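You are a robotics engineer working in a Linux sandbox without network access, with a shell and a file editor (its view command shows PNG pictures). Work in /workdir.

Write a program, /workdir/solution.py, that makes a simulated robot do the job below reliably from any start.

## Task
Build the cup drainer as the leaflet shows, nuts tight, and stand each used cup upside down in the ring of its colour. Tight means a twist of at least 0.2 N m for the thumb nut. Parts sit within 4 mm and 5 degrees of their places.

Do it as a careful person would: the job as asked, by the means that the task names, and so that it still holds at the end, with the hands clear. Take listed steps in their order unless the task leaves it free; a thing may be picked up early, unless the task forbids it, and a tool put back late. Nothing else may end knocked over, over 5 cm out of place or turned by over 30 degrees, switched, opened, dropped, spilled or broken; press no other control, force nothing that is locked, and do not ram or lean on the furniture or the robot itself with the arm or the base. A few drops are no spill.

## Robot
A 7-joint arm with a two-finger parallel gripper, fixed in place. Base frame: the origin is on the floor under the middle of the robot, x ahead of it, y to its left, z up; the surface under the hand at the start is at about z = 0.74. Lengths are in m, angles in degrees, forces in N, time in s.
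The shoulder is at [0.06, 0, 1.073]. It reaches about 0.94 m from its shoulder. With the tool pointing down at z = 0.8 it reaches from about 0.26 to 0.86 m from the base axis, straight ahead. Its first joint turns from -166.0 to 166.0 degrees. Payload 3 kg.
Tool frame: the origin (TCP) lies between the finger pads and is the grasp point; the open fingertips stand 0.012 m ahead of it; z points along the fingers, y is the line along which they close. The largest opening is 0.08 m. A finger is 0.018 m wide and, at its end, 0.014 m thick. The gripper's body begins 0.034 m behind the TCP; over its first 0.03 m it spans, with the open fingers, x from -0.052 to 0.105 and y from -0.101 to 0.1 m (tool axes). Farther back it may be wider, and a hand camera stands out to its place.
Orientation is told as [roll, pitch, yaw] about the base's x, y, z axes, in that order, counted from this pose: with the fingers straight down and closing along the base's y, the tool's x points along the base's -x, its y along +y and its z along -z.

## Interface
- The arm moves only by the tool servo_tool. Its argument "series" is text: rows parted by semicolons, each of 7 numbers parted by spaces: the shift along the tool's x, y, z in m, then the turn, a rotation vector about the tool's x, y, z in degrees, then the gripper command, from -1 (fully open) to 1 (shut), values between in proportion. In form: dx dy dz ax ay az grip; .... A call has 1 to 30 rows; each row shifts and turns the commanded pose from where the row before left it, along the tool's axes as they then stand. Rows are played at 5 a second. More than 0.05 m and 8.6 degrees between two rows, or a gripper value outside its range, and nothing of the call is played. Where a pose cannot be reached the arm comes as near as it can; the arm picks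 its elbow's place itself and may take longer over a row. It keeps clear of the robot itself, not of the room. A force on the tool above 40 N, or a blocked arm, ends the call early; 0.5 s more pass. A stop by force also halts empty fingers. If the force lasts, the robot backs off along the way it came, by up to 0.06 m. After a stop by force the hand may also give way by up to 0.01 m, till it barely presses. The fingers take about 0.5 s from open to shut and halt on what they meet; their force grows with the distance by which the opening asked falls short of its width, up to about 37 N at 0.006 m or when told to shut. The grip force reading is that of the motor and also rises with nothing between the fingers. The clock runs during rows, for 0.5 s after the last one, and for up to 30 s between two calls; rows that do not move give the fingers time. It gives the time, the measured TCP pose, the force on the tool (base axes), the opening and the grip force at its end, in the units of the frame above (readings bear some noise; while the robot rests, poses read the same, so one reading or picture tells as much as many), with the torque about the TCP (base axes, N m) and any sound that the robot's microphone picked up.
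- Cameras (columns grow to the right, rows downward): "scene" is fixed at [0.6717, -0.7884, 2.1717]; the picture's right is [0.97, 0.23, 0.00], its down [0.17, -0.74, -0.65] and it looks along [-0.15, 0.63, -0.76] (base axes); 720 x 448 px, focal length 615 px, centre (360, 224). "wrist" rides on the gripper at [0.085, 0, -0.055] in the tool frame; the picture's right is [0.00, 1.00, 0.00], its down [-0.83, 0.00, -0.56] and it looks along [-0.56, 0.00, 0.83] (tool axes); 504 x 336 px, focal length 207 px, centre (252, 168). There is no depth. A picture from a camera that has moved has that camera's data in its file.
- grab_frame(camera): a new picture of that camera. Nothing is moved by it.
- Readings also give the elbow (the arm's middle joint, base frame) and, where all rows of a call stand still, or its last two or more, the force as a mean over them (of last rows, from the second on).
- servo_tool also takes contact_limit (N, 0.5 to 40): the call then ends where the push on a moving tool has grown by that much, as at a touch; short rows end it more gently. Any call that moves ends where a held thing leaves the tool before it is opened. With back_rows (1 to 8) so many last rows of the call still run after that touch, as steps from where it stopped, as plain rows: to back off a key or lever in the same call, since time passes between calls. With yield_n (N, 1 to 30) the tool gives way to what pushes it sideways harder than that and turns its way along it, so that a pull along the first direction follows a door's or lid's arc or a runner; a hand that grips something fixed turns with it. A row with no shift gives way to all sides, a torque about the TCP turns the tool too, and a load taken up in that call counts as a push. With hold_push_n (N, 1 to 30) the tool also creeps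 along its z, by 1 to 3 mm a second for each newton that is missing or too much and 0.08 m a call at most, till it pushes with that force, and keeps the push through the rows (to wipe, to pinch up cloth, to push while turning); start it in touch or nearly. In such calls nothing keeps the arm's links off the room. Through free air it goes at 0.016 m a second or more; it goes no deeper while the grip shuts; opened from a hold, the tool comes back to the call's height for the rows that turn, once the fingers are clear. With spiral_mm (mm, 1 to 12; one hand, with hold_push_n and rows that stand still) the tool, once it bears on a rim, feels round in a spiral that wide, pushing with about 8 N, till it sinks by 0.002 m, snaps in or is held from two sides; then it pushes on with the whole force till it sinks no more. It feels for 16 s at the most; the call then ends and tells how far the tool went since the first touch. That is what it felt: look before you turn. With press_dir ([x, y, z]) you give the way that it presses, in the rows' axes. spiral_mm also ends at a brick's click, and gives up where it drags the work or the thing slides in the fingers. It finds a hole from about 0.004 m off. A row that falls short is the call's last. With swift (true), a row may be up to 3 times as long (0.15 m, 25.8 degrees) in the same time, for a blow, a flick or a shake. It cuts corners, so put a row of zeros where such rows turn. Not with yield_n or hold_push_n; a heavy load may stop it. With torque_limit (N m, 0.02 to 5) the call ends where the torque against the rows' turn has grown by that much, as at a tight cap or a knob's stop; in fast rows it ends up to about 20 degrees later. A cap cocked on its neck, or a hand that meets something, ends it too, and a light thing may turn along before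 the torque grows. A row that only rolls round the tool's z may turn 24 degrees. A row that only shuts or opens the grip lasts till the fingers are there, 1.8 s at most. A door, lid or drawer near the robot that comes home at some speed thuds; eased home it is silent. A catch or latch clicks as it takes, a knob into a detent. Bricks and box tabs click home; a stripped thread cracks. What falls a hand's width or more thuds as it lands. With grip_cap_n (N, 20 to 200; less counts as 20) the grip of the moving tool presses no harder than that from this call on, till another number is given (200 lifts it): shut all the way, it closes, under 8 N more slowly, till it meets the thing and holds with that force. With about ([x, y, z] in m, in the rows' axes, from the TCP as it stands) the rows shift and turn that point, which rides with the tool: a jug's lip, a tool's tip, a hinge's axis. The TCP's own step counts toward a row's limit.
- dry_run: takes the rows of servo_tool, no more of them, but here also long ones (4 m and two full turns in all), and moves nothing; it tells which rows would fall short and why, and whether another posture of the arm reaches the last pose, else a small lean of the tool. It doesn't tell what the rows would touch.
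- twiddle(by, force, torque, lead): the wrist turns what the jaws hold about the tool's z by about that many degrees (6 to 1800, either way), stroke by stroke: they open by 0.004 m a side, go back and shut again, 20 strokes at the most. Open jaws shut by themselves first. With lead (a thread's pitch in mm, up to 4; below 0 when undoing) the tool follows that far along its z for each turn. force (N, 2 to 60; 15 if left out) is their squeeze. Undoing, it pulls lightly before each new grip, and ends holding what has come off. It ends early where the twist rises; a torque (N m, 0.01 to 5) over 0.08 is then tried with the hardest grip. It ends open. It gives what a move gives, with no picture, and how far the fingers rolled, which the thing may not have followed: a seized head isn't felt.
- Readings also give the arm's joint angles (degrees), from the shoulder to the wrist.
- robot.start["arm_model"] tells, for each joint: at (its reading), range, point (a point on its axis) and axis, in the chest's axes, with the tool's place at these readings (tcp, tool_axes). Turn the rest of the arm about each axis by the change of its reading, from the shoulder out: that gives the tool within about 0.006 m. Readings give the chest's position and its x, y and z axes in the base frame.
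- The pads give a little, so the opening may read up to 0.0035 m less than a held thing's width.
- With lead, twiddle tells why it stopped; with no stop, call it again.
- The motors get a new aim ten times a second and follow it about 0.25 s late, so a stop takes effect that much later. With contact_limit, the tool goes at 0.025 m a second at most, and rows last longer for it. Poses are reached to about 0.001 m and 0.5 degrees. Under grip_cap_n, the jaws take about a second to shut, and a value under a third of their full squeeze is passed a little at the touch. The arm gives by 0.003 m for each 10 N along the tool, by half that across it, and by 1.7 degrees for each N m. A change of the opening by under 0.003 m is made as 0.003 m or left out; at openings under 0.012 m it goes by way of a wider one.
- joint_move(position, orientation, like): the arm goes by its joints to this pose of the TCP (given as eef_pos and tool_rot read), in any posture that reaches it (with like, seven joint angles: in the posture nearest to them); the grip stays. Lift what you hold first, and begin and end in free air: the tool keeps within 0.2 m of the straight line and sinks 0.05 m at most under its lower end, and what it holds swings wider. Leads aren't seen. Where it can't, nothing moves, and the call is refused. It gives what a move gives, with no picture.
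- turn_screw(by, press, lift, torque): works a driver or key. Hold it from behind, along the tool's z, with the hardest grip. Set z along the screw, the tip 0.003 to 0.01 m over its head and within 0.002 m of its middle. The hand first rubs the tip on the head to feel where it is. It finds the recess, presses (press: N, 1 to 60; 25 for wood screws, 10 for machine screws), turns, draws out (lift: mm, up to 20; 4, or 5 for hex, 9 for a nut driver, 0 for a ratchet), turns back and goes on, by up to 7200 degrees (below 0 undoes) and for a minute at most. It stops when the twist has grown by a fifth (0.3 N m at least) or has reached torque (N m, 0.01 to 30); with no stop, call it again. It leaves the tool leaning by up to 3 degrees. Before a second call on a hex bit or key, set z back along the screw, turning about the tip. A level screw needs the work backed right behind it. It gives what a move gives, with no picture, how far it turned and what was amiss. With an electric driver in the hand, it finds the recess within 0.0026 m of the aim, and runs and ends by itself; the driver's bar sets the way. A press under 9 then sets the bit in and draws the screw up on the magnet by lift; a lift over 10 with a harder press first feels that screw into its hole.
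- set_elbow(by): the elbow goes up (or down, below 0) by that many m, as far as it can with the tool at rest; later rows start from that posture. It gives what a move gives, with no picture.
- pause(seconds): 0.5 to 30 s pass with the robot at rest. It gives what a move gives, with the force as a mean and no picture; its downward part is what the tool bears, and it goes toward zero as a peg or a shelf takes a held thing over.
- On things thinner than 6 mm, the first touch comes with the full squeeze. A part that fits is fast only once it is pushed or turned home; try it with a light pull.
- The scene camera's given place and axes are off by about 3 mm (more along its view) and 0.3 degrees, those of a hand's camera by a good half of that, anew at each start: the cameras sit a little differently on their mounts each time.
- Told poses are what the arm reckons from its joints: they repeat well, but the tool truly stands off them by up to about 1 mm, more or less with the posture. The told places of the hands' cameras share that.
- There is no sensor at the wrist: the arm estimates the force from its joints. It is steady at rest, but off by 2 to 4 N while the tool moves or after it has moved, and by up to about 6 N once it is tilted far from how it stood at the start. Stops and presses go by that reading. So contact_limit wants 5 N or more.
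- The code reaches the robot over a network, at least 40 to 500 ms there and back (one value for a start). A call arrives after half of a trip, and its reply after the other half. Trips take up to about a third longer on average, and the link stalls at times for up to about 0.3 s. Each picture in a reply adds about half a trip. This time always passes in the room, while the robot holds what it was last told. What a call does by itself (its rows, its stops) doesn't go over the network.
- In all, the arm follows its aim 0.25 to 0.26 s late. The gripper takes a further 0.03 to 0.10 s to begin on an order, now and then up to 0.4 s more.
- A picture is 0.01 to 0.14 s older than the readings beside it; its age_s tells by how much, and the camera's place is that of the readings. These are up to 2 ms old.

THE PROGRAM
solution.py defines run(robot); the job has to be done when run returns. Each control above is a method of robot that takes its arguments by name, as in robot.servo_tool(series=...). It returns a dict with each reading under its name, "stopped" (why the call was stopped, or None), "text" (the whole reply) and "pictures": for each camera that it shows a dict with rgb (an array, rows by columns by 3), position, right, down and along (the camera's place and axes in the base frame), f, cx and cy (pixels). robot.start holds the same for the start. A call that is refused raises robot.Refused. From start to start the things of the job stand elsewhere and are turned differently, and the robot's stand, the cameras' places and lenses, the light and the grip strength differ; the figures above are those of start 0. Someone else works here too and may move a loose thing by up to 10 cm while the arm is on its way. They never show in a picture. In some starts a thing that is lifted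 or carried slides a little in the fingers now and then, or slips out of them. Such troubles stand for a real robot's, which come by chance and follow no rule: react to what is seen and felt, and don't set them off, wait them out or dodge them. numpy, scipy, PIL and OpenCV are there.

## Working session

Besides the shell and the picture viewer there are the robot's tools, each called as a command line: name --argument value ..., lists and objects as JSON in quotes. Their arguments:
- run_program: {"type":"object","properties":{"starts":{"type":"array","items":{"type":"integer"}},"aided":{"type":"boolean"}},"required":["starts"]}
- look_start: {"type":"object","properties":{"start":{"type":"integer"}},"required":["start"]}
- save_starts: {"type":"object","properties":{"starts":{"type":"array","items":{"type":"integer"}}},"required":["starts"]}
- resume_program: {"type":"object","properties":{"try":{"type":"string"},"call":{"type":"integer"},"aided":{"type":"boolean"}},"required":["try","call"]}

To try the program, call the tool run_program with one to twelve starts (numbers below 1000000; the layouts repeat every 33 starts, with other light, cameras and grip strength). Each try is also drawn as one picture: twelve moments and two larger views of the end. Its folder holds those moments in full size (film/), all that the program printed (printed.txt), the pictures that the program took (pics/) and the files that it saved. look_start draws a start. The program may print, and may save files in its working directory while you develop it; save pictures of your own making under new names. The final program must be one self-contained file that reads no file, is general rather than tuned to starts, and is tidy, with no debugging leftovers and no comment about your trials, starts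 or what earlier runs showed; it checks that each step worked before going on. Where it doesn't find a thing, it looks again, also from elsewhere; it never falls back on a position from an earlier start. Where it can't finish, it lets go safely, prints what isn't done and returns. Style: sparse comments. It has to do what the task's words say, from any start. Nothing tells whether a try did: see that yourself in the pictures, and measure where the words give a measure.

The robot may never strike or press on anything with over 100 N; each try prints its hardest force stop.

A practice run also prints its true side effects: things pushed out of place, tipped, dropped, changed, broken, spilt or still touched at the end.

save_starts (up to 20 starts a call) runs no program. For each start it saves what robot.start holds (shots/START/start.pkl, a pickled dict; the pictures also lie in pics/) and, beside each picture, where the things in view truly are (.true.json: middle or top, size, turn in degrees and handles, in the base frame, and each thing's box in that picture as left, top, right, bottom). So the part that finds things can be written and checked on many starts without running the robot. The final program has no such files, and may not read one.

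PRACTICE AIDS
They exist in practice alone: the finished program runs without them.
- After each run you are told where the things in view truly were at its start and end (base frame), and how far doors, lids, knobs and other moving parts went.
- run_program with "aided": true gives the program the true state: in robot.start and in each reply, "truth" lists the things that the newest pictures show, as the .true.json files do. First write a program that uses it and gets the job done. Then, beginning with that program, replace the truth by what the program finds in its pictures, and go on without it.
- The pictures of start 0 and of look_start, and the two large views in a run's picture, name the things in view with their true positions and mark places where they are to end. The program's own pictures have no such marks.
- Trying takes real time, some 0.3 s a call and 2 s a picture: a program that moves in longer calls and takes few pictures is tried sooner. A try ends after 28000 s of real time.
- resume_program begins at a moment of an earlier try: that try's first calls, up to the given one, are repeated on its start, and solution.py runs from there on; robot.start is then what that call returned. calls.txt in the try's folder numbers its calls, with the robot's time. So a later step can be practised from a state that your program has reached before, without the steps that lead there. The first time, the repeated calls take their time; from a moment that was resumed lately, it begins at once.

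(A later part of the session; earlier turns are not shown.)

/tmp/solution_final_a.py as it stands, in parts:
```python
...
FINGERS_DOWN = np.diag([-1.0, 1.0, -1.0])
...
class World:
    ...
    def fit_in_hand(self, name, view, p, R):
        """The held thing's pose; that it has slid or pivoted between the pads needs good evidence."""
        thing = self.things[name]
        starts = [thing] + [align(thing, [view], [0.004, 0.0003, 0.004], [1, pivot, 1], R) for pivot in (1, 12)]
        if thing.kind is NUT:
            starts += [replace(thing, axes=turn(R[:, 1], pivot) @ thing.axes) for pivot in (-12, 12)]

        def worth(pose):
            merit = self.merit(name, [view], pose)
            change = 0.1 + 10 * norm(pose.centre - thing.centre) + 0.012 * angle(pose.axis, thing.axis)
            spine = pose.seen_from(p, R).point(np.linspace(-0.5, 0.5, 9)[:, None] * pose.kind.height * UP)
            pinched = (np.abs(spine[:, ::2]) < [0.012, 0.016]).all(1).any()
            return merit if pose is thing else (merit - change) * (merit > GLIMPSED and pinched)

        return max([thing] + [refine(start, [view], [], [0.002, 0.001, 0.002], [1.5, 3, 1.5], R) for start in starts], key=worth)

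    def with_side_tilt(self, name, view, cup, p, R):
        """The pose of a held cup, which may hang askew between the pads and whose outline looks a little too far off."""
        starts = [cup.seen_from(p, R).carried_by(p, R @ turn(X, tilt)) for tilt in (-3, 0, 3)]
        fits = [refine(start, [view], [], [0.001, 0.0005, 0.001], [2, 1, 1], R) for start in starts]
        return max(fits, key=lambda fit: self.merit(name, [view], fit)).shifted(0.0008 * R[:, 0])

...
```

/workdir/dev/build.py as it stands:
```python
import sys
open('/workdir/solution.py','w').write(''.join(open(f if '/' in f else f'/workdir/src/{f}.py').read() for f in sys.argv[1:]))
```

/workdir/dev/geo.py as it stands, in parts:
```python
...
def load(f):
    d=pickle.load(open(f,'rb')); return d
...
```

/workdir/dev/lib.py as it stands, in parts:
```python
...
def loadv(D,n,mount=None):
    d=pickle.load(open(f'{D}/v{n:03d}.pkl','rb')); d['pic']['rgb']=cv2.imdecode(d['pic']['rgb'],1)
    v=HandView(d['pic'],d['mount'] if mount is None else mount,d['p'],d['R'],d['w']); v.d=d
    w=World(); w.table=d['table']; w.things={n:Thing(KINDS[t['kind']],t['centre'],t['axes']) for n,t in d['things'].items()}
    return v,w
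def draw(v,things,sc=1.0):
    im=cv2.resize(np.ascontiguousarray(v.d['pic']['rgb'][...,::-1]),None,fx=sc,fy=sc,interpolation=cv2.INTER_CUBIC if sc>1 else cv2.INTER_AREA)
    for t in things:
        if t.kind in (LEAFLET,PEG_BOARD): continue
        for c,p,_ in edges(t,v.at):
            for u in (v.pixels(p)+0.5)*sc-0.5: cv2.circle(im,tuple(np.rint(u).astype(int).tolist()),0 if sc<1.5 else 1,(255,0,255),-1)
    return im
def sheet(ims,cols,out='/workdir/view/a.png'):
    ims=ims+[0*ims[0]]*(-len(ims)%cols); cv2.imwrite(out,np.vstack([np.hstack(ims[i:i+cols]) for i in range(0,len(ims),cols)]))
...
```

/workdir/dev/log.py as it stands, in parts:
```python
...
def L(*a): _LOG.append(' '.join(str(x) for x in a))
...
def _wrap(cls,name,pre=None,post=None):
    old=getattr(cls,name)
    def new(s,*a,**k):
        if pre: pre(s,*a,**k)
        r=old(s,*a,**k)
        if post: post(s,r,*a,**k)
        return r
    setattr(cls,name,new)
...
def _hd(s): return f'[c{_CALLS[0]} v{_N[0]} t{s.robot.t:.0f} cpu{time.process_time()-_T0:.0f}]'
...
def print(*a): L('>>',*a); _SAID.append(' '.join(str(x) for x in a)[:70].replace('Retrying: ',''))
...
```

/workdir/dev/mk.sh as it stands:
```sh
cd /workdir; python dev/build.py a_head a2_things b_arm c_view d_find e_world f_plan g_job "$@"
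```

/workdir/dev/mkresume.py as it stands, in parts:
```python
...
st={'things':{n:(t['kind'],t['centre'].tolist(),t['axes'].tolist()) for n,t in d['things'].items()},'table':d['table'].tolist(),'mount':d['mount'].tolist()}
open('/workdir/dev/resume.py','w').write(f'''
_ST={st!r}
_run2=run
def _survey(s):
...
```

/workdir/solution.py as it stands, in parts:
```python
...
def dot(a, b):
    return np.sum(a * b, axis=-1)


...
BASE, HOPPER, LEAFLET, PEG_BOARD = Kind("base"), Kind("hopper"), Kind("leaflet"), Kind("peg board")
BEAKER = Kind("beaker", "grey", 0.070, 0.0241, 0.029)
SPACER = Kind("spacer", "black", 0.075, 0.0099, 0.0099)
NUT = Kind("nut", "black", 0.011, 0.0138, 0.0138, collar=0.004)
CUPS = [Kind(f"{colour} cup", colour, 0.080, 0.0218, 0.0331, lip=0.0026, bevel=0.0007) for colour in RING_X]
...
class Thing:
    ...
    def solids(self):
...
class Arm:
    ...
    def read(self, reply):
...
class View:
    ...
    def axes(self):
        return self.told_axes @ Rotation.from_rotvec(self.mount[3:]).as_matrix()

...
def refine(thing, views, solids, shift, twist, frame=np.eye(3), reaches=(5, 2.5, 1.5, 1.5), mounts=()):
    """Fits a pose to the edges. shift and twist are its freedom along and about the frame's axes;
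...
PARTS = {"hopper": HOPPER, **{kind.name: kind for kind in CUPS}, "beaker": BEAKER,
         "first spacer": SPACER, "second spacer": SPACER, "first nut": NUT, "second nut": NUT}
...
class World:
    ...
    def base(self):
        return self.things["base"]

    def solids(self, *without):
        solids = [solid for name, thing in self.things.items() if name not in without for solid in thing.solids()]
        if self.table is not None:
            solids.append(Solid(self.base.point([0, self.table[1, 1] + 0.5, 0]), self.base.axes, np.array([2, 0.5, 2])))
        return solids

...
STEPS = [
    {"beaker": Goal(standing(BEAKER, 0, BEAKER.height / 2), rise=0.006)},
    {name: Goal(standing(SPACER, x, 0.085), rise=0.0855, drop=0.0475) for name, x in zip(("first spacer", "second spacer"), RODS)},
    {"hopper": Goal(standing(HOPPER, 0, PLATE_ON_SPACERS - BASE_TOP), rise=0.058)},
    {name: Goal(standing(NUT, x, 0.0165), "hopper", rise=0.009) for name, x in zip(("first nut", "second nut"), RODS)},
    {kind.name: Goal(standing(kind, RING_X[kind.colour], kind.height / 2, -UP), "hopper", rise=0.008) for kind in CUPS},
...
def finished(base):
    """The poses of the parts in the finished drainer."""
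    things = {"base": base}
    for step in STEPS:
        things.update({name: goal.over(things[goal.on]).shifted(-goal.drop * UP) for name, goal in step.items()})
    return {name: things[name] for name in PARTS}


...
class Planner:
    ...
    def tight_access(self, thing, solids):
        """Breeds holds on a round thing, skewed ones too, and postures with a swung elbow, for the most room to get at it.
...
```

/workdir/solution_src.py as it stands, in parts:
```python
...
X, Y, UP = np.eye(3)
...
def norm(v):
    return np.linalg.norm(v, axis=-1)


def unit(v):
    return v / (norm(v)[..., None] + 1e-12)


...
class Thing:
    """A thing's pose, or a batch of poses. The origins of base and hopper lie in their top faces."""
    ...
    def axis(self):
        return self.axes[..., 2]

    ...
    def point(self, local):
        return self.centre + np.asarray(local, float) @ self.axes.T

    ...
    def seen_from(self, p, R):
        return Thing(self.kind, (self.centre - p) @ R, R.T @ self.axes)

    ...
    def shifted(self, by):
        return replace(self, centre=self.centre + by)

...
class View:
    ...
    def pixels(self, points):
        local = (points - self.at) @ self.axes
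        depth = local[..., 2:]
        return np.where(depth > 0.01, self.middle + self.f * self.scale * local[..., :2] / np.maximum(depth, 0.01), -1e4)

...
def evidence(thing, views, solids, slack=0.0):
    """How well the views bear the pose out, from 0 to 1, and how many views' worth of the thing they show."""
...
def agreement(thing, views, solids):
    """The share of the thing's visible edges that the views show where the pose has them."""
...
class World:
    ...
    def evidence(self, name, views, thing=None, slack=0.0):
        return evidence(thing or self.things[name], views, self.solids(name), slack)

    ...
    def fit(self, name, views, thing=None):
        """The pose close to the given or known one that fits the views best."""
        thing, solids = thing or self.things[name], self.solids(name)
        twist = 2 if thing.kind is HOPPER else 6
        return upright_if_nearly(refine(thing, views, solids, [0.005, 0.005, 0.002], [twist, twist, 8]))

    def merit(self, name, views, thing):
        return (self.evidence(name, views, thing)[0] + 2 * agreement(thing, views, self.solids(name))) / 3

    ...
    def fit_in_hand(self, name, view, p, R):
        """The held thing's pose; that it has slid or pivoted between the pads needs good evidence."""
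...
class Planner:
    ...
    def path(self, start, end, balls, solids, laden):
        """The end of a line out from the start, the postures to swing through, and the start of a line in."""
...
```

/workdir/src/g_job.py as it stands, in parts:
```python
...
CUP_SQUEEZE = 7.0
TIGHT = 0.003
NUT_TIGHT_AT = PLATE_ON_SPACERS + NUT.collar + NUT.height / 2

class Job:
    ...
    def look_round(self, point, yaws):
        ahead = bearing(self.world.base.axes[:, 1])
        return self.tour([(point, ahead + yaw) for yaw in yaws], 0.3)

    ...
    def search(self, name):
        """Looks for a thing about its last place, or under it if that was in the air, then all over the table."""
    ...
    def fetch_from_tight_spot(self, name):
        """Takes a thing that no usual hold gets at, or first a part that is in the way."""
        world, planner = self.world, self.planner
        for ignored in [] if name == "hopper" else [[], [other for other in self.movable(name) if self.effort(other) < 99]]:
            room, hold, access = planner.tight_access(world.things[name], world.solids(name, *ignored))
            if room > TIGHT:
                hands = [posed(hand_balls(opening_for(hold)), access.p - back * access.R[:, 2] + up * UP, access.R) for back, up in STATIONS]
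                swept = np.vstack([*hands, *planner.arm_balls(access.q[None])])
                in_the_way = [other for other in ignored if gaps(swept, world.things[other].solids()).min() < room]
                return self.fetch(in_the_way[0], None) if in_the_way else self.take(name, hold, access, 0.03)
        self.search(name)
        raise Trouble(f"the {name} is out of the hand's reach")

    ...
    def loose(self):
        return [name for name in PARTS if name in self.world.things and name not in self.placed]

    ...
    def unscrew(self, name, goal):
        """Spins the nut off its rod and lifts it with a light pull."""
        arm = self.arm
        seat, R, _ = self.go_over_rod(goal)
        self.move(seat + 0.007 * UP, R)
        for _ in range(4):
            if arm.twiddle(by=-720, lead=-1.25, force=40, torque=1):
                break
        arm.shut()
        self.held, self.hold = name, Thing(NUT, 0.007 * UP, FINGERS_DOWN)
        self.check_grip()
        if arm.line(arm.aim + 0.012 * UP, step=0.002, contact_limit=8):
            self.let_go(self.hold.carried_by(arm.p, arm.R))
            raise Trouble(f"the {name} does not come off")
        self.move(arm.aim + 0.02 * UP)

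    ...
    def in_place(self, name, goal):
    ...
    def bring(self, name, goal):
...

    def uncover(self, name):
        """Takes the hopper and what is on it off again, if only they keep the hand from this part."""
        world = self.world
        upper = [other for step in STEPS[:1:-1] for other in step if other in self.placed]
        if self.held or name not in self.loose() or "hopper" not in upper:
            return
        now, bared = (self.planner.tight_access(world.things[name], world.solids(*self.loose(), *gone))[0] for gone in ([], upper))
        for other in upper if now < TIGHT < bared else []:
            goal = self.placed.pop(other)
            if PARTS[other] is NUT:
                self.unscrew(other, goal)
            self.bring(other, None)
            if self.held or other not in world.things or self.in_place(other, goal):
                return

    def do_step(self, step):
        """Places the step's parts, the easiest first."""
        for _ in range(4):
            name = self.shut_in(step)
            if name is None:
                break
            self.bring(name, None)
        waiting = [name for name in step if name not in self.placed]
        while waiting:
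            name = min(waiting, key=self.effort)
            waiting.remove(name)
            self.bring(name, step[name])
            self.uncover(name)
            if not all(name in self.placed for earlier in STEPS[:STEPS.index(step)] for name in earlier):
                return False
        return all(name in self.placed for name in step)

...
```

```bash
cd /workdir; python - <<'E'
p='src/g_job.py'; s=open(p).read()
old=s[s.index("    def uncover(self, name):"):s.index("    def do_step(self, step):")]
new='''    def uncover(self, name):
        """Takes the hopper and what is on it off again if only they keep the hand from this part; tells whether it set about that."""
        world = self.world
        upper = [other for step in STEPS[:1:-1] for other in step if other in self.placed]
        if self.held or name not in self.loose() or "hopper" not in upper:
            return False
        now, bared = (self.planner.tight_access(world.things[name], world.solids(*self.loose(), *gone))[0] for gone in ([], upper))
        if not now < TIGHT < bared:
            return False
        for other in upper:
            goal = self.placed.pop(other)
            if PARTS[other] is NUT:
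                self.unscrew(other, goal)
            self.bring(other, None)
            if self.held or other not in world.things or self.in_place(other, goal):
                break
        return True

'''
s=s.replace(old,new)
s=s.replace('''            self.uncover(name)
            if not all(name in self.placed for earlier in STEPS[:STEPS.index(step)] for name in earlier):
                return False
''','''            if self.uncover(name):
                break
''')
open(p,'w').write(s)
E
cat > dev/resume.py <<'E'
_run2=run; _sv=Job.survey
_PLACED=['beaker','first spacer','second spacer','hopper','second nut']
def _survey(s):
    _sv(s); w=s.world; F=finished(w.base); L('found',{n:t.centre.round(3).tolist() for n,t in w.things.items()})
    nuts=sorted([w.things[n] for n in ('first nut','second nut') if n in w.things],key=lambda t:t.centre[2])
    w.things['first nut'],w.things['second nut']=nuts
    for n in _PLACED[:3]: w.things[n]=F[n]; s.views[n]=s.views['hopper']
    if dot(w.things['hopper'].axes[:,0],w.base.axes[:,0])<0: L('hopper turned')
    s.placed={n:g for st in STEPS for n,g in st.items() if n in _PLACED}
    s.spun=['second nut']
Job.survey=_survey
_br=Job.bring; _once=[1]
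def _bring(s,n,g):
    if _once and n=='first nut': _once.pop(); return
    _br(s,n,g)
Job.bring=_bring
_wrap(Job,'unscrew',pre=lambda s,n,g: L(_hd(s),'UNSCREW',n),post=lambda s,r,n,g: L(_hd(s),'unscrewed',s.arm.p,s.arm.width,s.arm.q))
def run(robot):
    s=dict(robot.start); s.update({k:v for k,v in robot.pause(seconds=0.5).items() if k!='pictures'}); s['pictures']=robot.grab_frame(camera='scene')['pictures']
    robot.start=s
    _run2(robot)
E
cat > dev/stop.py <<'E'
STEPS.pop()
_unc=Job.uncover
E
echo "" > dev/stop.py; sh dev/mk.sh dev/log.py dev/resume.py; python -c "import ast;ast.parse(open('/workdir/solution.py').read())"
```

```text
(no output)
```

resume_program --try "061_start153" --call 313

```text
start 153: the program ran to its end; ended at 677 s after 23 calls; force stops 0; side effects: none; picture: runs/062_start153/film.png
truly, at the start (base frame, m): catch beaker middle [0.488, 0.484, 0.775], turned -73.0 degrees; drain hopper middle [0.234, 0.504, 0.765], turned -4.0 degrees; spacer tube middle [0.433, 0.413, 0.777], turned 153.0 degrees; spacer tube middle [0.392, 0.771, 0.777], turned -4.0 degrees; used orange cup middle [0.009, 0.479, 0.78], turned -20.0 degrees; used teal cup middle [0.09, 0.709, 0.78], turned 54.0 degrees; used green cup middle [0.214, 0.717, 0.78], turned 72.0 degrees; thumb nut middle [0.384, 0.723, 0.747], turned 90.0 degrees; thumb nut middle [0.322, 0.751, 0.747], turned 69.0 degrees
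truly, at the end (base frame, m): catch beaker middle [0.26, 0.62, 0.795], turned -92.0 degrees; drain hopper middle [0.259, 0.621, 0.86], turned 0.0 degrees; spacer tube middle [0.403, 0.62, 0.797], turned 96.0 degrees; used orange cup middle [0.009, 0.479, 0.78], turned -20.0 degrees; used teal cup middle [0.09, 0.709, 0.78], turned 54.0 degrees; used green cup middle [0.214, 0.717, 0.78], turned 72.0 degrees; thumb nut middle [0.402, 0.62, 0.884], turned 70.0 degrees; thumb nut middle [0.392, 0.796, 0.747], turned 73.0 degrees; drainer leaflet middle [0.236, 0.936, 0.873], turned 8.0 degrees
truly, parts that move: red mailer left inner wall turns from 90 (shut) to 0 (open) degrees: 0 at the start, 0 to 0 on the way, 0 at the end; red mailer left wall top turns from 90 (shut) to 0 (open) degrees: 0 at the start, 0 to 0 on the way, 0 at the end; red mailer left outer wall turns from 90 (shut) to 0 (open) degrees: -0 at the start, -0 to -0 on the way, -0 at the end; red mailer left back ear turns from 90 (shut) to 0 (open) degrees: 0 at the start, 0 to 0 on the way, 0 at the end; red mailer left front ear turns from 90 (shut) to 0 (open) degrees: -0 at the start, -0 to -0 on the way, -0 at the end; red mailer left lid wing turns from 90 (shut) to 0 (open) degrees: 0 at the start, 0 to 0 on the way, 0 at the end; red mailer front wall turns from 90 (shut) to 0 (open) degrees: 0 at the start, 0 to 0 on the way, 0 at the end; red mailer lid turns from 90 (shut) to 0 (open) degrees: -0 at the start, -0 to -0 on the way, -0 at the end
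Traceback (most recent call last):
  File "solution.py", line 1989, in run
    try: _run(r)
         ~~~~^^^
  File "solution.py", line 1909, in run
    job.build()
    ~~~~~~~~~^^
  File "solution.py", line 1890, in build
    self.survey()
    ~~~~~~~~~~~^^
  File "solution.py", line 2003, in _survey
    w.things['first nut'],w.things['second nut']=nuts
    ^^^^^^^^^^^^^^^^^^^^^^^^^^^^^^^^^^^^^^^^^^^^
ValueError: not enough values to unpack (expected 2, got 1)

No view: there is no place to look from x1
```

```bash
cd /workdir; grep found runs/062_start153/log.txt | cut -c1-900; python - <<'E'
p='dev/resume.py'; s=open(p).read()
a=s.index("    nuts=sorted"); b=s.index("    s.placed=")
s=s[:a]+'''    for n in _PLACED: w.things[n]=F[n]
    w.things['second nut']=replace(F['second nut'],centre=F['second nut'].centre*[1,1,0]+NUT_TIGHT_AT*UP)
    V=s.look_round(w.base.point([0,0,0.09]),(-50,50))
    for n in _PLACED: s.views[n]=V
    w.things['hopper']=w.fit('hopper',V)
    w.things['first nut']=Thing(NUT,np.array([0.392,0.796,0.7495]),np.eye(3)); s.search('first nut')
'''+s[b:]
open(p,'w').write(s)
E
sh dev/mk.sh dev/log.py dev/resume.py
```

```text
found {'base': [0.305, 1.051, 0.76], 'peg board': [0.489, 0.671, 0.74], 'first leaflet': [0.552, 1.188, 0.74], 'second leaflet': [0.05, 1.161, 0.74], 'first nut': [0.394, 0.796, 0.749]}
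```

resume_program --try "061_start153" --call 313

```text
start 153: the program ran to its end; ended at 2383 s after 569 calls; force stops 1, the hardest at 40 N; side effects: none; picture: runs/063_start153/film.png
truly, at the start (base frame, m): catch beaker middle [0.488, 0.484, 0.775], turned -73.0 degrees; drain hopper middle [0.234, 0.504, 0.765], turned -4.0 degrees; spacer tube middle [0.433, 0.413, 0.777], turned 153.0 degrees; spacer tube middle [0.392, 0.771, 0.777], turned -4.0 degrees; used orange cup middle [0.009, 0.479, 0.78], turned -20.0 degrees; used teal cup middle [0.09, 0.709, 0.78], turned 54.0 degrees; used green cup middle [0.214, 0.717, 0.78], turned 72.0 degrees; thumb nut middle [0.384, 0.723, 0.747], turned 90.0 degrees; thumb nut middle [0.322, 0.751, 0.747], turned 69.0 degrees
truly, at the end (base frame, m): catch beaker middle [0.26, 0.62, 0.795], turned -92.0 degrees; drain hopper middle [0.26, 0.619, 0.86], turned 0.0 degrees; spacer tube middle [0.403, 0.62, 0.797], turned 96.0 degrees; used orange cup middle [0.009, 0.479, 0.78], turned -20.0 degrees; used teal cup middle [0.09, 0.709, 0.78], turned 54.0 degrees; used green cup middle [0.214, 0.717, 0.78], turned 72.0 degrees; thumb nut middle [0.402, 0.62, 0.884], turned 90.0 degrees; thumb nut middle [0.392, 0.796, 0.747], turned 73.0 degrees; drainer leaflet middle [0.236, 0.936, 0.873], turned 8.0 degrees; peg board middle [0.485, 0.655, 0.753], turned 0.0 degrees
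truly, parts that move: red mailer left inner wall turns from 90 (shut) to 0 (open) degrees: 0 at the start, 0 to 0 on the way, 0 at the end; red mailer left wall top turns from 90 (shut) to 0 (open) degrees: 0 at the start, 0 to 0 on the way, 0 at the end; red mailer left back ear turns from 90 (shut) to 0 (open) degrees: 0 at the start, 0 to 0 on the way, 0 at the end; red mailer left lid wing turns from 90 (shut) to 0 (open) degrees: 0 at the start, 0 to 0 on the way, 0 at the end; red mailer left outer wall turns from 90 (shut) to 0 (open) degrees: -0 at the start, -0 to -0 on the way, -0 at the end; red mailer left front ear turns from 90 (shut) to 0 (open) degrees: -0 at the start, -0 to -0 on the way, -0 at the end; red mailer lid turns from 90 (shut) to 0 (open) degrees: -0 at the start, -0 to -0 on the way, -0 at the end; red mailer back wall turns from 90 (shut) to 0 (open) degrees: -0 at the start, -0 to -0 on the way, -0 at the end
d its limit at  x1 | stopped in row 4: the held thing left the tool; the commande x1 | the hopper is not in the fingers x3 | stopped in row 1: the held thing left the tool; the commande x2 | not where it was: first nut x1 | the beaker was not found x7 | the first spacer was not found x1 | the second spacer was not found x1 | Not done: beaker, first spacer, second spacer, hopper, first nut, seco x1
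```

```bash
cd /workdir; head -30 runs/063_start153/log.txt | cut -c1-220; grep -c . runs/063_start153/log.txt; grep -n "UNSCREW\|twiddle" runs/063_start153/log.txt | head
```

```text
 find hopper False  
 find orange cup False  
 find teal cup False  
 find green cup False  
 find beaker False  
 find first spacer False  
 find second spacer False  
 find first nut True 0.80/6.0 a0.82 -
 find second nut False  
>> No view: there is no place to look from
 find hopper False  
 find orange cup False  
 find teal cup False  
 find green cup False  
 find beaker False  
 find first spacer False  
 find second spacer False  
 find second nut False  
found {'base': [0.305, 1.051, 0.76], 'peg board': [0.489, 0.669, 0.74], 'first leaflet': [0.695, 1.193, 0.74], 'second leaflet': [0.027, 1.164, 0.74], 'first nut': [0.394, 0.796, 0.749]}
[c27 v9 t713 cpu70] SEARCH first nut
 find hopper True 0.85/1.4 a0.61 -
 find beaker False  
 find first spacer False  
 find second spacer False  
 find second nut False  
 find first nut True 0.81/3.0 a0.85 -
[c39 v12 t728 cpu89] UNSCREW second nut
  STOP twiddle the grip shut on nothing
  twiddle -90.0 2 [0.4015, 0.6434, 0.8977] [1.2, 1.6, -72.8] [0.18, -0.1, 0.08]
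[c47 v12 t773 cpu90] SEARCH second nut
862
27:[c39 v12 t728 cpu89] UNSCREW second nut
28:  STOP twiddle the grip shut on nothing
29:  twiddle -90.0 2 [0.4015, 0.6434, 0.8977] [1.2, 1.6, -72.8] [0.18, -0.1, 0.08]
```

```bash
cd /workdir; python - <<'E'
import pickle,glob
fs=sorted(glob.glob('/workdir/runs/056_start120/v*.pkl'))
d=pickle.load(open(fs[8],'rb'))
st={'things':{n:(t['kind'],t['centre'].tolist(),t['axes'].tolist()) for n,t in d['things'].items()},'table':d['table'].tolist()}
print({n:[round(x,3) for x in v[1]] for n,v in st['things'].items()})
open('/workdir/dev/resume.py','w').write(f'_ST={st!r}\n'+'''
_run2=run
_PLACED=['beaker','first spacer','second spacer','hopper','second nut']
def _survey(s):
    w=s.world
    K={k.name:k for k in [BASE,HOPPER,LEAFLET,PEG_BOARD,BEAKER,SPACER,NUT]+CUPS}
    w.things={n:Thing(K[k],np.array(c),np.array(a)) for n,(k,c,a) in _ST['things'].items()}; w.table=np.array(_ST['table'])
    F=finished(w.base)
    for n in _PLACED: w.things[n]=F[n]
    w.things['second nut']=replace(F['second nut'],centre=F['second nut'].centre*[1,1,0]+NUT_TIGHT_AT*UP)
    w.things['first nut']=Thing(NUT,np.array([0.392,0.796,0.7495]),np.eye(3))
    V=s.look_round(w.base.point([0,0,0.09]),(-50,0,50))
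    w.things['hopper']=refine(F['hopper'],V,w.solids('hopper'),[0.001,0.001,0.0003],[0.05,0.05,0.5],mounts=(s.mount,))
    for n in PARTS: s.views[n]=V
    L('state',w.things['hopper'].centre,s.mount)
    s.placed={n:g for st in STEPS for n,g in st.items() if n in _PLACED}
    s.spun=['second nut']
Job.survey=_survey
_br=Job.bring; _once=[1]
def _bring(s,n,g):
    if _once and n=='first nut': _once.pop(); return
    if 'cup' in n and g: raise RuntimeError('dev: got to the cups')
    _br(s,n,g)
Job.bring=_bring
_wrap(Job,'unscrew',pre=lambda s,n,g: L(_hd(s),'UNSCREW',n),post=lambda s,r,n,g: L(_hd(s),'unscrewed',s.arm.p,s.arm.width,s.arm.q))
_W0=time.time()-3000+600
def run(robot):
    s=dict(robot.start); s.update({k:v for k,v in robot.pause(seconds=0.5).items() if k!='pictures'}); s['pictures']=robot.grab_frame(camera='scene')['pictures']
    robot.start=s
    _run2(robot)
''')
E
sh dev/mk.sh dev/log.py dev/resume.py; python -c "import ast;ast.parse(open('/workdir/solution.py').read())"
```

```text
{'base': [0.26, 0.62, 0.76], 'peg board': [0.486, 0.655, 0.74], 'first leaflet': [0.244, 0.842, 0.74], 'second leaflet': [0.806, 0.858, 0.74], 'hopper': [0.234, 0.504, 0.782], 'orange cup': [0.009, 0.479, 0.781], 'teal cup': [0.089, 0.71, 0.779], 'green cup': [0.213, 0.717, 0.78], 'beaker': [0.26, 0.62, 0.821], 'first spacer': [0.433, 0.413, 0.778], 'second spacer': [0.392, 0.771, 0.778], 'first nut': [0.322, 0.751, 0.75], 'second nut': [0.383, 0.723, 0.75]}
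```

resume_program --try "061_start153" --call 313

```text
start 153: the program ran to its end; ended at 1144 s after 249 calls; force stops 0; side effects: drainer nut is still touched; picture: runs/064_start153/film.png
truly, at the start (base frame, m): catch beaker middle [0.488, 0.484, 0.775], turned -73.0 degrees; drain hopper middle [0.234, 0.504, 0.765], turned -4.0 degrees; spacer tube middle [0.433, 0.413, 0.777], turned 153.0 degrees; spacer tube middle [0.392, 0.771, 0.777], turned -4.0 degrees; used orange cup middle [0.009, 0.479, 0.78], turned -20.0 degrees; used teal cup middle [0.09, 0.709, 0.78], turned 54.0 degrees; used green cup middle [0.214, 0.717, 0.78], turned 72.0 degrees; thumb nut middle [0.384, 0.723, 0.747], turned 90.0 degrees; thumb nut middle [0.322, 0.751, 0.747], turned 69.0 degrees
truly, at the end (base frame, m): catch beaker middle [0.26, 0.62, 0.795], turned -92.0 degrees; drain hopper middle [0.261, 0.62, 0.86], turned 0.0 degrees; spacer tube middle [0.403, 0.62, 0.797], turned 96.0 degrees; used orange cup middle [0.009, 0.479, 0.78], turned -20.0 degrees; used teal cup middle [0.09, 0.709, 0.78], turned 54.0 degrees; used green cup middle [0.214, 0.717, 0.78], turned 72.0 degrees; thumb nut middle [0.403, 0.621, 0.919], turned 20.0 degrees; thumb nut middle [0.598, 0.523, 0.751], turned -27.0 degrees; peg board middle [0.485, 0.655, 0.753], turned 0.0 degrees; red mailer left inner wall middle [0.595, 0.547, 0.742], turned to 0.2 degrees (shut 90.0, open 0.0); red mailer left wall top middle [0.627, 0.547, 0.742], turned to -0.2 degrees (shut 90.0, open 0.0); red mailer left back ear middle [0.668, 0.631, 0.742], turned to -0.0 degrees (shut 90.0, open 0.0); red mailer left outer wall middle [0.66, 0.547, 0.742], turned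 to 0.0 degrees (shut 90.0, open 0.0); red mailer left lid wing middle [0.68, 0.718, 0.742], turned to 0.0 degrees (shut 90.0, open 0.0); red mailer left front ear middle [0.668, 0.462, 0.742], turned to -0.0 degrees (shut 90.0, open 0.0); drainer leaflet middle [0.236, 0.936, 0.873], turned 8.0 degrees
truly, parts that move: red mailer left inner wall turns from 90 (shut) to 0 (open) degrees: 0 at the start, 0 to 0.2 on the way, 0.2 at the end; red mailer left wall top turns from 90 (shut) to 0 (open) degrees: 0 at the start, -0.2 to 0 on the way, -0.2 at the end; red mailer left back ear turns from 90 (shut) to 0 (open) degrees: 0 at the start, 0 to 0 on the way, -0 at the end; red mailer left lid wing turns from 90 (shut) to 0 (open) degrees: 0 at the start, 0 to 0 on the way, 0 at the end; red mailer left outer wall turns from 90 (shut) to 0 (open) degrees: -0 at the start, -0 to -0 on the way, 0 at the end; red mailer left front ear turns from 90 (shut) to 0 (open) degrees: -0 at the start, -0 to -0 on the way, -0 at the end; red mailer back wall turns from 90 (shut) to 0 (open) degrees: -0 at the start, -0 to -0 on the way, -0 at the end; red mailer front wall turns from 90 (shut) to 0 (open) degrees: 0 at the start, 0 to 0 on the way, 0 at the end
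*k)
  File "solution.py", line 1394, in look
    arm.wait(1)
    ~~~~~~~~^^^
  File "solution.py", line 380, in wait
    return self.play([[0] * 6] * rows)
           ~~~~~~~~~^^^^^^^^^^^^^^^^^^
  File "solution.py", line 324, in play
    stopped = self.read(self.robot.servo_tool(series=series, **options))
                        ~~~~~~~~~~~~~~~~~~~~~^^^^^^^^^^^^^^^^^^^^^^^^^^
  File "solution.py", line 1937, in f
    if _CALLS[0]>1500 or time.time()-_W0>3000: raise RuntimeError('dev limit')
                                               ^^^^^^^^^^^^^^^^^^^^^^^^^^^^^^^
RuntimeError: dev limit
```

```bash
cd /workdir; grep -v "^  watch\|sighted" runs/064_start153/log.txt | cut -c1-190 | head -90
```

```text
state [0.2592 0.6209 0.8769] [ 0.0015 -0.0002 -0.0009  0.0006  0.0019  0.0002]
[c9 v3 t636 cpu8] UNSCREW second nut
  twiddle -720.0 6 [0.402, 0.6199, 0.8995] [0.3, 0.1, -179.4] [0.12, -0.14, 0.17]
  twiddle -720.0 6 [0.4019, 0.6198, 0.902] [0.9, 0.6, -179.1] [0.16, -0.2, 0.1]
  twiddle -720.0 6 [0.4014, 0.6197, 0.9054] [1.2, 0.7, -178.3] [0.06, -0.05, 0.11]
  STOP twiddle it has come off its thread and is still held
  twiddle -270.0 3 [0.4016, 0.62, 0.9113] [0.7, -1.4, -88.0] [0.04, 0.04, 0.03]
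[c20 v3 t851 cpu8] unscrewed [0.4014 0.6207 0.9431] 0.0269 [  25.7   47.6   49.2   83.4  -38.5   67.5 -190.8]
  hold v4 0.62/0.7 a0.62 [-2.8 -0.2 14.7] lean0.6 side-2.2 w 0.0269 24.0 -
[c22 v4 t852 cpu18] put base [ 0.16  -0.14  -0.011] tilt0
  hold v5 0.88/0.7 a0.79 [-2.8 -0.2 14.7] lean0.6 side-2.2 w 0.0269 23.5 -
  lower True [ 0.3  0.6 -2.3] yaw60 tilt2 roll2
  left v6 0.89/1.0 a0.88 off [-0.9 -1.4 -0.2] -
[c37 v6 t880 cpu19] FETCH hopper BLOCKER
[c37 v6 t880 cpu19] take [ 0. 41.  1.] lean-0.0 side0.0 yaw90 tilt-0 roll-0 cost0.2 q [ 69  34   0 100   0  46 -21]
  hold v9 0.81/0.6 a0.74 [ 0.1 41.   1. ] lean0.0 side0.0 w 0.0197 23.9 -
[c51 v9 t893 cpu20] put base [-0.04  -0.14   0.022] tilt0
  hold v10 0.81/0.6 a0.74 [ 0.1 41.   1. ] lean0.0 side0.0 w 0.0197 24.2 -
  lower True [ 0.5 -0.1  0. ] yaw90 tilt0 roll-0
  left v11 0.93/1.0 a0.90 off [ 0.3 -0.6 -0. ] -
[c64 v11 t906 cpu21] inspect
 inspected bea 0.86/1.6 a0.80-; fir 0.47/1.4 a0.89-; sec 0.30/1.3 a0.89-;
[c71 v13 t915 cpu23] FETCH first nut BLOCKER
[c71 v13 t915 cpu28] take [0. 0. 9.] lean-30.0 side0.0 yaw-110 tilt-30 roll0 cost3.1 q [  67   76    1   52    2   22 -185]
  hold v16 0.78/0.6 a0.87 [-0.6 -0.  10.1] lean-30.0 side0.0 w 0.0269 24.4 -
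[c85 v16 t938 cpu34] put base [ 0.34  -0.1   -0.011] tilt0
  hold v17 0.37/0.6 a0.64 [-0.6 -0.  10.1] lean-30.0 side0.0 w 0.0269 23.2 -
  lower True [0.2 0.7 2.9] yaw150 tilt-30 roll0
  left v18 0.51/1.0 a0.84 off [-0.4  0.9  0. ] -
[c99 v18 t956 cpu36] FETCH hopper 
[c99 v18 t956 cpu36] take [ 0. 41.  1.] lean-0.0 side0.0 yaw90 tilt0 roll0 cost0.3 q [ 67  27   0 132   0  21 -23]
  hold v21 0.81/0.6 a0.80 [ 0.1 41.   1.2] lean0.1 side0.0 w 0.0197 24.2 -
[c112 v21 t971 cpu37] put base [0.    0.    0.117] tilt0
  hold v22 0.82/0.6 a0.76 [ 0.1 41.   1.2] lean0.1 side0.0 w 0.0197 24.0 -
  lower True [0.5 0.3 0. ] yaw90 tilt0 roll0
  left v23 0.93/1.0 a0.88 off [ 0.4 -0.   0.2] -
[c125 v23 t985 cpu37] inspect
 inspected bea 0.00/0.0 a0.00-; fir 0.00/0.0 a0.00-; sec 0.00/0.0 a0.00-; hop 0.95/1.7 a0.89-;
[c132 v25 t993 cpu41] FETCH second nut 
[c132 v25 t993 cpu41] take [0. 0. 5.] lean-0.0 side0.0 yaw100 tilt-0 roll-0 cost0.2 q [ 53  39   0 114   0  27 -47]
  hold v28 0.92/0.8 a0.59 [-7.5  0.2 20.9] lean0.7 side1.8 w 0.0269 23.5 -
[c145 v28 t1009 cpu42] put hopper [0.142 0.    0.016] tilt0
  hold v29 0.82/0.8 a0.57 [-7.5  0.2 20.9] lean0.7 side1.8 w 0.0269 23.7 -
  lower True [0.5 0.4 3.4] yaw180 tilt2 roll-2
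  TEXT servo_tool heard: thud
[c159 v30 t1023 cpu42] SEARCH second nut
 find second nut False  
 find second nut True 0.85/5.7 a0.91 -
  left v41 0.00/0.0 a0.00 off [ 236.8   42.5 -144.4] -
[c200 v41 t1070 cpu49] FETCH second nut 
[c200 v41 t1070 cpu57] take [0. 0. 9.] lean-40.0 side0.0 yaw-110 tilt-40 roll-0 cost5.3 q [  29   92   45   41  -37   22 -202]
  hold v44 0.81/0.6 a0.80 [-1.3  0.  10.8] lean-40.0 side-0.0 w 0.0275 23.9 -
[c214 v44 t1097 cpu64] put base [ 0.26  -0.12  -0.011] tilt0
  hold v45 0.80/0.6 a0.83 [-1.3  0.  10.8] lean-40.0 side-0.0 w 0.0275 24.1 -
  lower True [ 0.8  0.1 -1.1] yaw-20 tilt-40 roll0
  left v46 0.41/1.0 a0.78 off [ 0.8  0.3 -0. ] -
[c230 v46 t1124 cpu66] FETCH second nut 
[c230 v46 t1124 cpu67] take [0. 0. 5.] lean-0.0 side0.0 yaw90 tilt-0 roll-0 cost0.1 q [ 47  49   0  93   0  37 -43]
  hold v49 0.59/0.6 a0.78 [ 0.  -0.   4.7] lean0.1 side0.0 w 0.0272 24.2 -
[c244 v49 t1140 cpu67] put hopper [0.142 0.    0.016] tilt0
Traceback (most recent call last):
  File "solution.py", line 1989, in run
    try: _run(r)
         ~~~~^^^
  File "solution.py", line 1909, in run
    job.build()
    ~~~~~~~~~^^
  File "solution.py", line 1898, in build
    done = self.do_step(step)
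  File "solution.py", line 1883, in do_step
    self.bring(name, step[name])
    ~~~~~~~~~~^^^^^^^^^^^^^^^^^^
  File "solution.py", line 2021, in _bring
    _br(s,n,g)
    ~~~^^^^^^^
  File "solution.py", line 1833, in bring
    if self.advance(name, goal):
       ~~~~~~~~~~~~^^^^^^^^^^^^
  File "solution.py", line 1812, in advance
    self.deliver(goal)
    ~~~~~~~~~~~~^^^^^^
  File "solution.py", line 1666, in deliver
    self.put(self.planner.destination(self.held, goal if self.misses < 6 else None, self.single_hold(), np.zeros(1), self.misses > 3)[1])
    ~~~~~~~~^^^^^^^^^^^^^^^^^^^^^^^^^^^^^^^^^^^^^^^^^^^^^^^^^^^^^^^^^^^^^^^^^^^^^^^^^^^^^^^^^^^^^^^^^^^^^^^^^^^^^^^^^^^^^^^^^^^^^^^^^^^^^
  File "solution.py", line 1952, in new
    r=old(s,*a,**k)
  File "solution.py", line 1675, in put
    view = self.watch_hold(closely=goal.rise > 0)
  File "solution.py", line 1952, in new
    r=old(s,*a,**k)
```

```bash
cd /workdir; grep -n "watch v2[67]" runs/064_start153/log.txt; cat > dev/t70.py <<'E'
exec(open('/workdir/dev/lib.py').read())
D='/workdir/runs/064_start153'; name='second nut'; ims=[]
def hs(h): return f'{(h.centre*1e3).round(1)} lean{np.degrees(np.arctan2(-h.axis[0],-h.axis[2])):.1f}'
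for n in (4,27,28,29,49):
    v,w=loadv(D,n); t=w.things[name]; p,R=v.d['p'],v.d['R']
    ts=[t]
    print(n,'prior',hs(t.seen_from(p,R)),'%.2f %.2f'%(w.evidence(name,[v],t)[0],agreement(t,[v],[])),p)
    if n!=27:
        f=w.fit_in_hand(name,v,p,R); print('  fit',hs(f.seen_from(p,R)),'%.2f %.2f'%(w.evidence(name,[v],f)[0],agreement(f,[v],[])))
    u=v.pixels(t.centre).round().astype(int); im=draw(v,ts,4.0)
    ims.append(im[4*(u[1]-45):4*(u[1]+45),4*(u[0]-50):4*(u[0]+50)])
sheet(ims,3)
E
python dev/t70.py
```

```text
48:  watch v26 0.92/1.0 a0.89 - 
49:  watch v27 0.67/1.0 a0.72 - 
4 prior [-0. -0.  7.] lean-0.0 0.02 0.02 [0.4014 0.6207 0.9432]
  fit [-2.8 -0.2 14.7] lean0.6 0.62 0.62
27 prior [-0.   0.1  5. ] lean-0.0 0.57 0.70 [0.4187 0.4782 0.7547]
28 prior [-0.1 -0.   5.3] lean-0.0 0.00 0.15 [0.4186 0.4784 0.7849]
  fit [-7.5  0.2 20.9] lean0.7 0.92 0.59
29 prior [-7.5  0.2 20.9] lean0.7 0.82 0.57 [0.4106 0.621  0.9434]
  fit [-7.5  0.2 20.9] lean0.7 0.82 0.57
49 prior [ 0.  -0.   4.7] lean0.1 0.59 0.78 [0.5205 0.5001 0.7843]
  fit [ 0.  -0.   4.7] lean0.1 0.59 0.78
```

View /workdir/view/a.png

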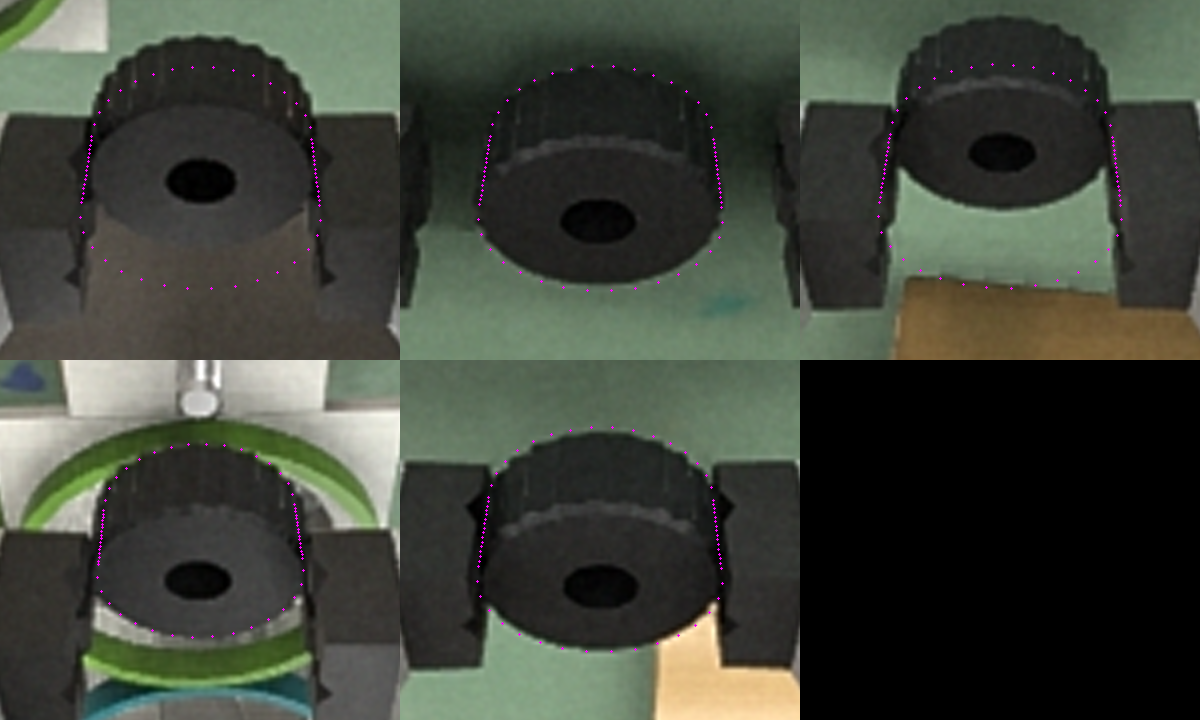

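```bash
cd /workdir; cat > dev/t71.py <<'E'
exec(open('/workdir/dev/lib.py').read())
import re
def hs(h): return f'{(h.centre*1e3).round(1)} lean{np.degrees(np.arctan2(-h.axis[0],-h.axis[2])):.0f}'
for D in sorted(glob.glob('/workdir/runs/0[45][0-9]_*'))+['/workdir/runs/064_start153']:
    if not os.path.exists(D+'/log.txt') or int(D.split('/')[-1][:3])<45: continue
    Ls=open(D+'/log.txt').read().split('\n')
    prev=None
    for i,l in enumerate(Ls):
        m=re.search(r'(take|hold v(\d+) .*?) ?\[([-\d. e]+)\] lean',l)
        if not m: continue
        c=np.array(m.group(3).split(),float)
        if m.group(1)!='take' and prev is not None and norm(c-prev)>3.5 and re.search(r' w 0\.02[67]',l):
            try: v,w=loadv(D,int(m.group(2)))
            except Exception as e: continue
            name=v.d['held']; p,R=v.d['p'],v.d['R']; t=w.things[name]
            if 'nut' not in name: continue
            f=w.fit_in_hand(name,v,p,R); ray=unit(f.centre-v.at); d=f.centre-t.centre
            s=-dot(d[:2],ray[:2])/(dot(ray[:2],ray[:2])+0.03); g=f.shifted(s*ray)
            nxt=[x.strip()[:60] for x in Ls[i+1:i+9] if 'lower' in x or 'thud' in x or 'spiral' in x or '>>' in x][:3]
            print(D[-12:],m.group(2),'prior',hs(t.seen_from(p,R)),'fit',hs(f.seen_from(p,R)),'%.2f'%w.merit(name,[v],f),'corr',hs(g.seen_from(p,R)),'%.2f'%w.merit(name,[v],g),l[l.rfind('('):] if l.endswith(')') or '/' in l[-6:] else '',nxt)
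        prev=c
E
timeout 120 python dev/t71.py
```

```text
s/049_start0 14 prior [ 0.6 -0.  12.2] lean30 fit [ 1.3 -0.  13.3] lean41 0.58 corr [-1.2 -0.1 15.3] lean41 0.65 (0.5 -0.4 -15.7) 75/75 ['>> Retrying: the first nut has slid in the fingers', 'lower True [ 0.3 -0.2 -4.6] yaw-90 tilt-46 roll0']
/050_start59 67 prior [-0.  -0.   9.3] lean0 fit [-4.1  0.6 15.1] lean-0 0.73 corr [-0.2  0.5 12.1] lean-0 0.73 (-3.0 2.3 -2.4) 1/0 ['spiral 775.6 [0.5218, 0.4262, 0.9065]', 'lower True [-2.5  3.1 -2.6] yaw135 tilt-1 roll-1']
/052_start72 16 prior [-2.3 -0.  10.1] lean-46 fit [0.6 0.2 7.7] lean-45 0.82 corr [-0.   0.2  8.1] lean-45 0.81 (0.9 0.4 3.2) ['lower True [0.5 0.4 2.9] yaw-70 tilt-45 roll-0']
057_start127 46 prior [ 0.1 -0.   5.5] lean0 fit [-0.2  0.2  5.1] lean11 0.76 corr [0.1 0.2 4.9] lean11 0.76  ['>> Retrying: the second nut has slid in the fingers', 'lower True [ 0.2 -0.1 -1.7] yaw105 tilt1 roll0', 'TEXT servo_tool heard: thud']
064_start153 28 prior [-0.1 -0.   5.3] lean-0 fit [-7.5  0.2 20.9] lean1 0.70 corr [-0.5  0.3 15.1] lean1 0.50  ['lower True [0.5 0.4 3.4] yaw180 tilt2 roll-2', 'TEXT servo_tool heard: thud']
```

```bash
cd /workdir; python - <<'E'
p='src/e_world.py'; s=open(p).read()
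old=s[s.index("        return max([thing] + [refine(start"):s.index("    def with_side_tilt")]
new='''        best = max([thing] + [refine(start, [view], [], [0.002, 0.001, 0.002], [1.5, 3, 1.5], R) for start in starts], key=worth)
        slide, ray = best.centre - thing.centre, unit(best.centre - view.at)
        if thing.kind is NUT and norm(slide) > 0.004:
            # Between the black pads a nut's distance is hardly seen; it will have slid downward.
            return best.shifted(-dot(slide[:2], ray[:2]) / (dot(ray[:2], ray[:2]) + 0.03) * ray)
        return best

'''
s=s.replace(old,new); open(p,'w').write(s)
p='src/g_job.py'; s=open(p).read()
s=s.replace("Thing(NUT, 0.007 * UP, FINGERS_DOWN)","Thing(NUT, 0.012 * UP, FINGERS_DOWN)")
s=s.replace("TIGHT = 0.003\n","LEAST_ROOM = 0.003\n").replace("room > TIGHT:","room > LEAST_ROOM:").replace("now < TIGHT < bared","now < LEAST_ROOM < bared")
s=s.replace('"""Takes the hopper and what is on it off again if only they keep the hand from this part; tells whether it set about that."""','"""If only the hopper and what is on it keep the hand from this part, takes them off again and tells so."""')
open(p,'w').write(s)
E
timeout 100 python dev/t71.py | cut -c1-110; sh dev/mk.sh; diff /tmp/solution_final_a.py solution.py; python -c "import runpy;runpy.run_path('/workdir/solution.py')"; cp solution.py /tmp/solution_final_b.py; md5sum solution.py
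```

```text
s/049_start0 14 prior [ 0.6 -0.  12.2] lean30 fit [ 1.3 -0.  13.3] lean41 0.58 corr [-1.2 -0.1 15.3] lean41 0.
/050_start59 67 prior [-0.  -0.   9.3] lean0 fit [-0.2  0.5 12.1] lean-0 0.73 corr [-0.   0.5 12. ] lean-0 0.7
/052_start72 16 prior [-2.3 -0.  10.1] lean-46 fit [0.6 0.2 7.7] lean-45 0.82 corr [-0.   0.2  8.1] lean-45 0.
057_start127 46 prior [ 0.1 -0.   5.5] lean0 fit [-0.2  0.2  5.1] lean11 0.76 corr [0.1 0.2 4.9] lean11 0.76  
064_start153 28 prior [-0.1 -0.   5.3] lean-0 fit [-0.5  0.3 15.1] lean1 0.50 corr [-0.1  0.3 14.9] lean1 0.47
938c938,943
<         return max([thing] + [refine(start, [view], [], [0.002, 0.001, 0.002], [1.5, 3, 1.5], R) for start in starts], key=worth)
---
>         best = max([thing] + [refine(start, [view], [], [0.002, 0.001, 0.002], [1.5, 3, 1.5], R) for start in starts], key=worth)
>         slide, ray = best.centre - thing.centre, unit(best.centre - view.at)
>         if thing.kind is NUT and norm(slide) > 0.004:
>             # Between the black pads a nut's distance is hardly seen; it will have slid downward.
>             return best.shifted(-dot(slide[:2], ray[:2]) / (dot(ray[:2], ray[:2]) + 0.03) * ray)
>         return best
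1321a1327
> LEAST_ROOM = 0.003
1597c1603
<             if room > 0.003:
---
>             if room > LEAST_ROOM:
1738,1739c1744,1745
<     def tighten(self, name, goal):
<         """Spins the nut down, then turns it home in the hardest grip."""
---
>     def go_over_rod(self, goal):
>         """Brings the open fingers over a nut's rod; returns the tight nut's centre, the tool's axes and the posture."""
1741,1742d1746
<         if self.spun.count(name) == 3:
<             raise Trouble(f"the {name} does not take the thread")
1747d1750
<         R, q = R[best], q[best]
1749c1752,1760
<         self.travel(seat + 0.05 * UP, R, q)
---
>         self.travel(seat + 0.05 * UP, R[best], q[best])
>         return seat, R[best], q[best]
> 
>     def tighten(self, name, goal):
>         """Spins the nut down, then turns it home in the hardest grip."""
>         arm, world = self.arm, self.world
>         if self.spun.count(name) == 3:
>             raise Trouble(f"the {name} does not take the thread")
>         seat, R, q = self.go_over_rod(goal)
1775a1787,1802
>     def unscrew(self, name, goal):
>         """Spins the nut off its rod and lifts it with a light pull."""
>         arm = self.arm
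>         seat, R, _ = self.go_over_rod(goal)
>         self.move(seat + 0.007 * UP, R)
>         for _ in range(4):
>             if arm.twiddle(by=-720, lead=-1.25, force=40, torque=1):
>                 break
>         arm.shut()
>         self.held, self.hold = name, Thing(NUT, 0.012 * UP, FINGERS_DOWN)
>         self.check_grip()
>         if arm.line(arm.aim + 0.012 * UP, step=0.002, contact_limit=8):
>             self.let_go(self.hold.carried_by(arm.p, arm.R))
>             raise Trouble(f"the {name} does not come off")
>         self.move(arm.aim + 0.02 * UP)
> 
1831a1859,1876
>     def uncover(self, name):
>         """If only the hopper and what is on it keep the hand from this part, takes them off again and tells so."""
>         world = self.world
>         upper = [other for step in STEPS[:1:-1] for other in step if other in self.placed]
>         if self.held or name not in self.loose() or "hopper" not in upper:
>             return False
>         now, bared = (self.planner.tight_access(world.things[name], world.solids(*self.loose(), *gone))[0] for gone in ([], upper))
>         if not now < LEAST_ROOM < bared:
>             return False
>         for other in upper:
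>             goal = self.placed.pop(other)
>             if PARTS[other] is NUT:
>                 self.unscrew(other, goal)
>             self.bring(other, None)
>             if self.held or other not in world.things or self.in_place(other, goal):
>                 break
>         return True
> 
1843a1889,1890
>             if self.uncover(name):
>                 break
ebbab2d5ad3d083a00a6b82c5cbca8a7  solution.py
```

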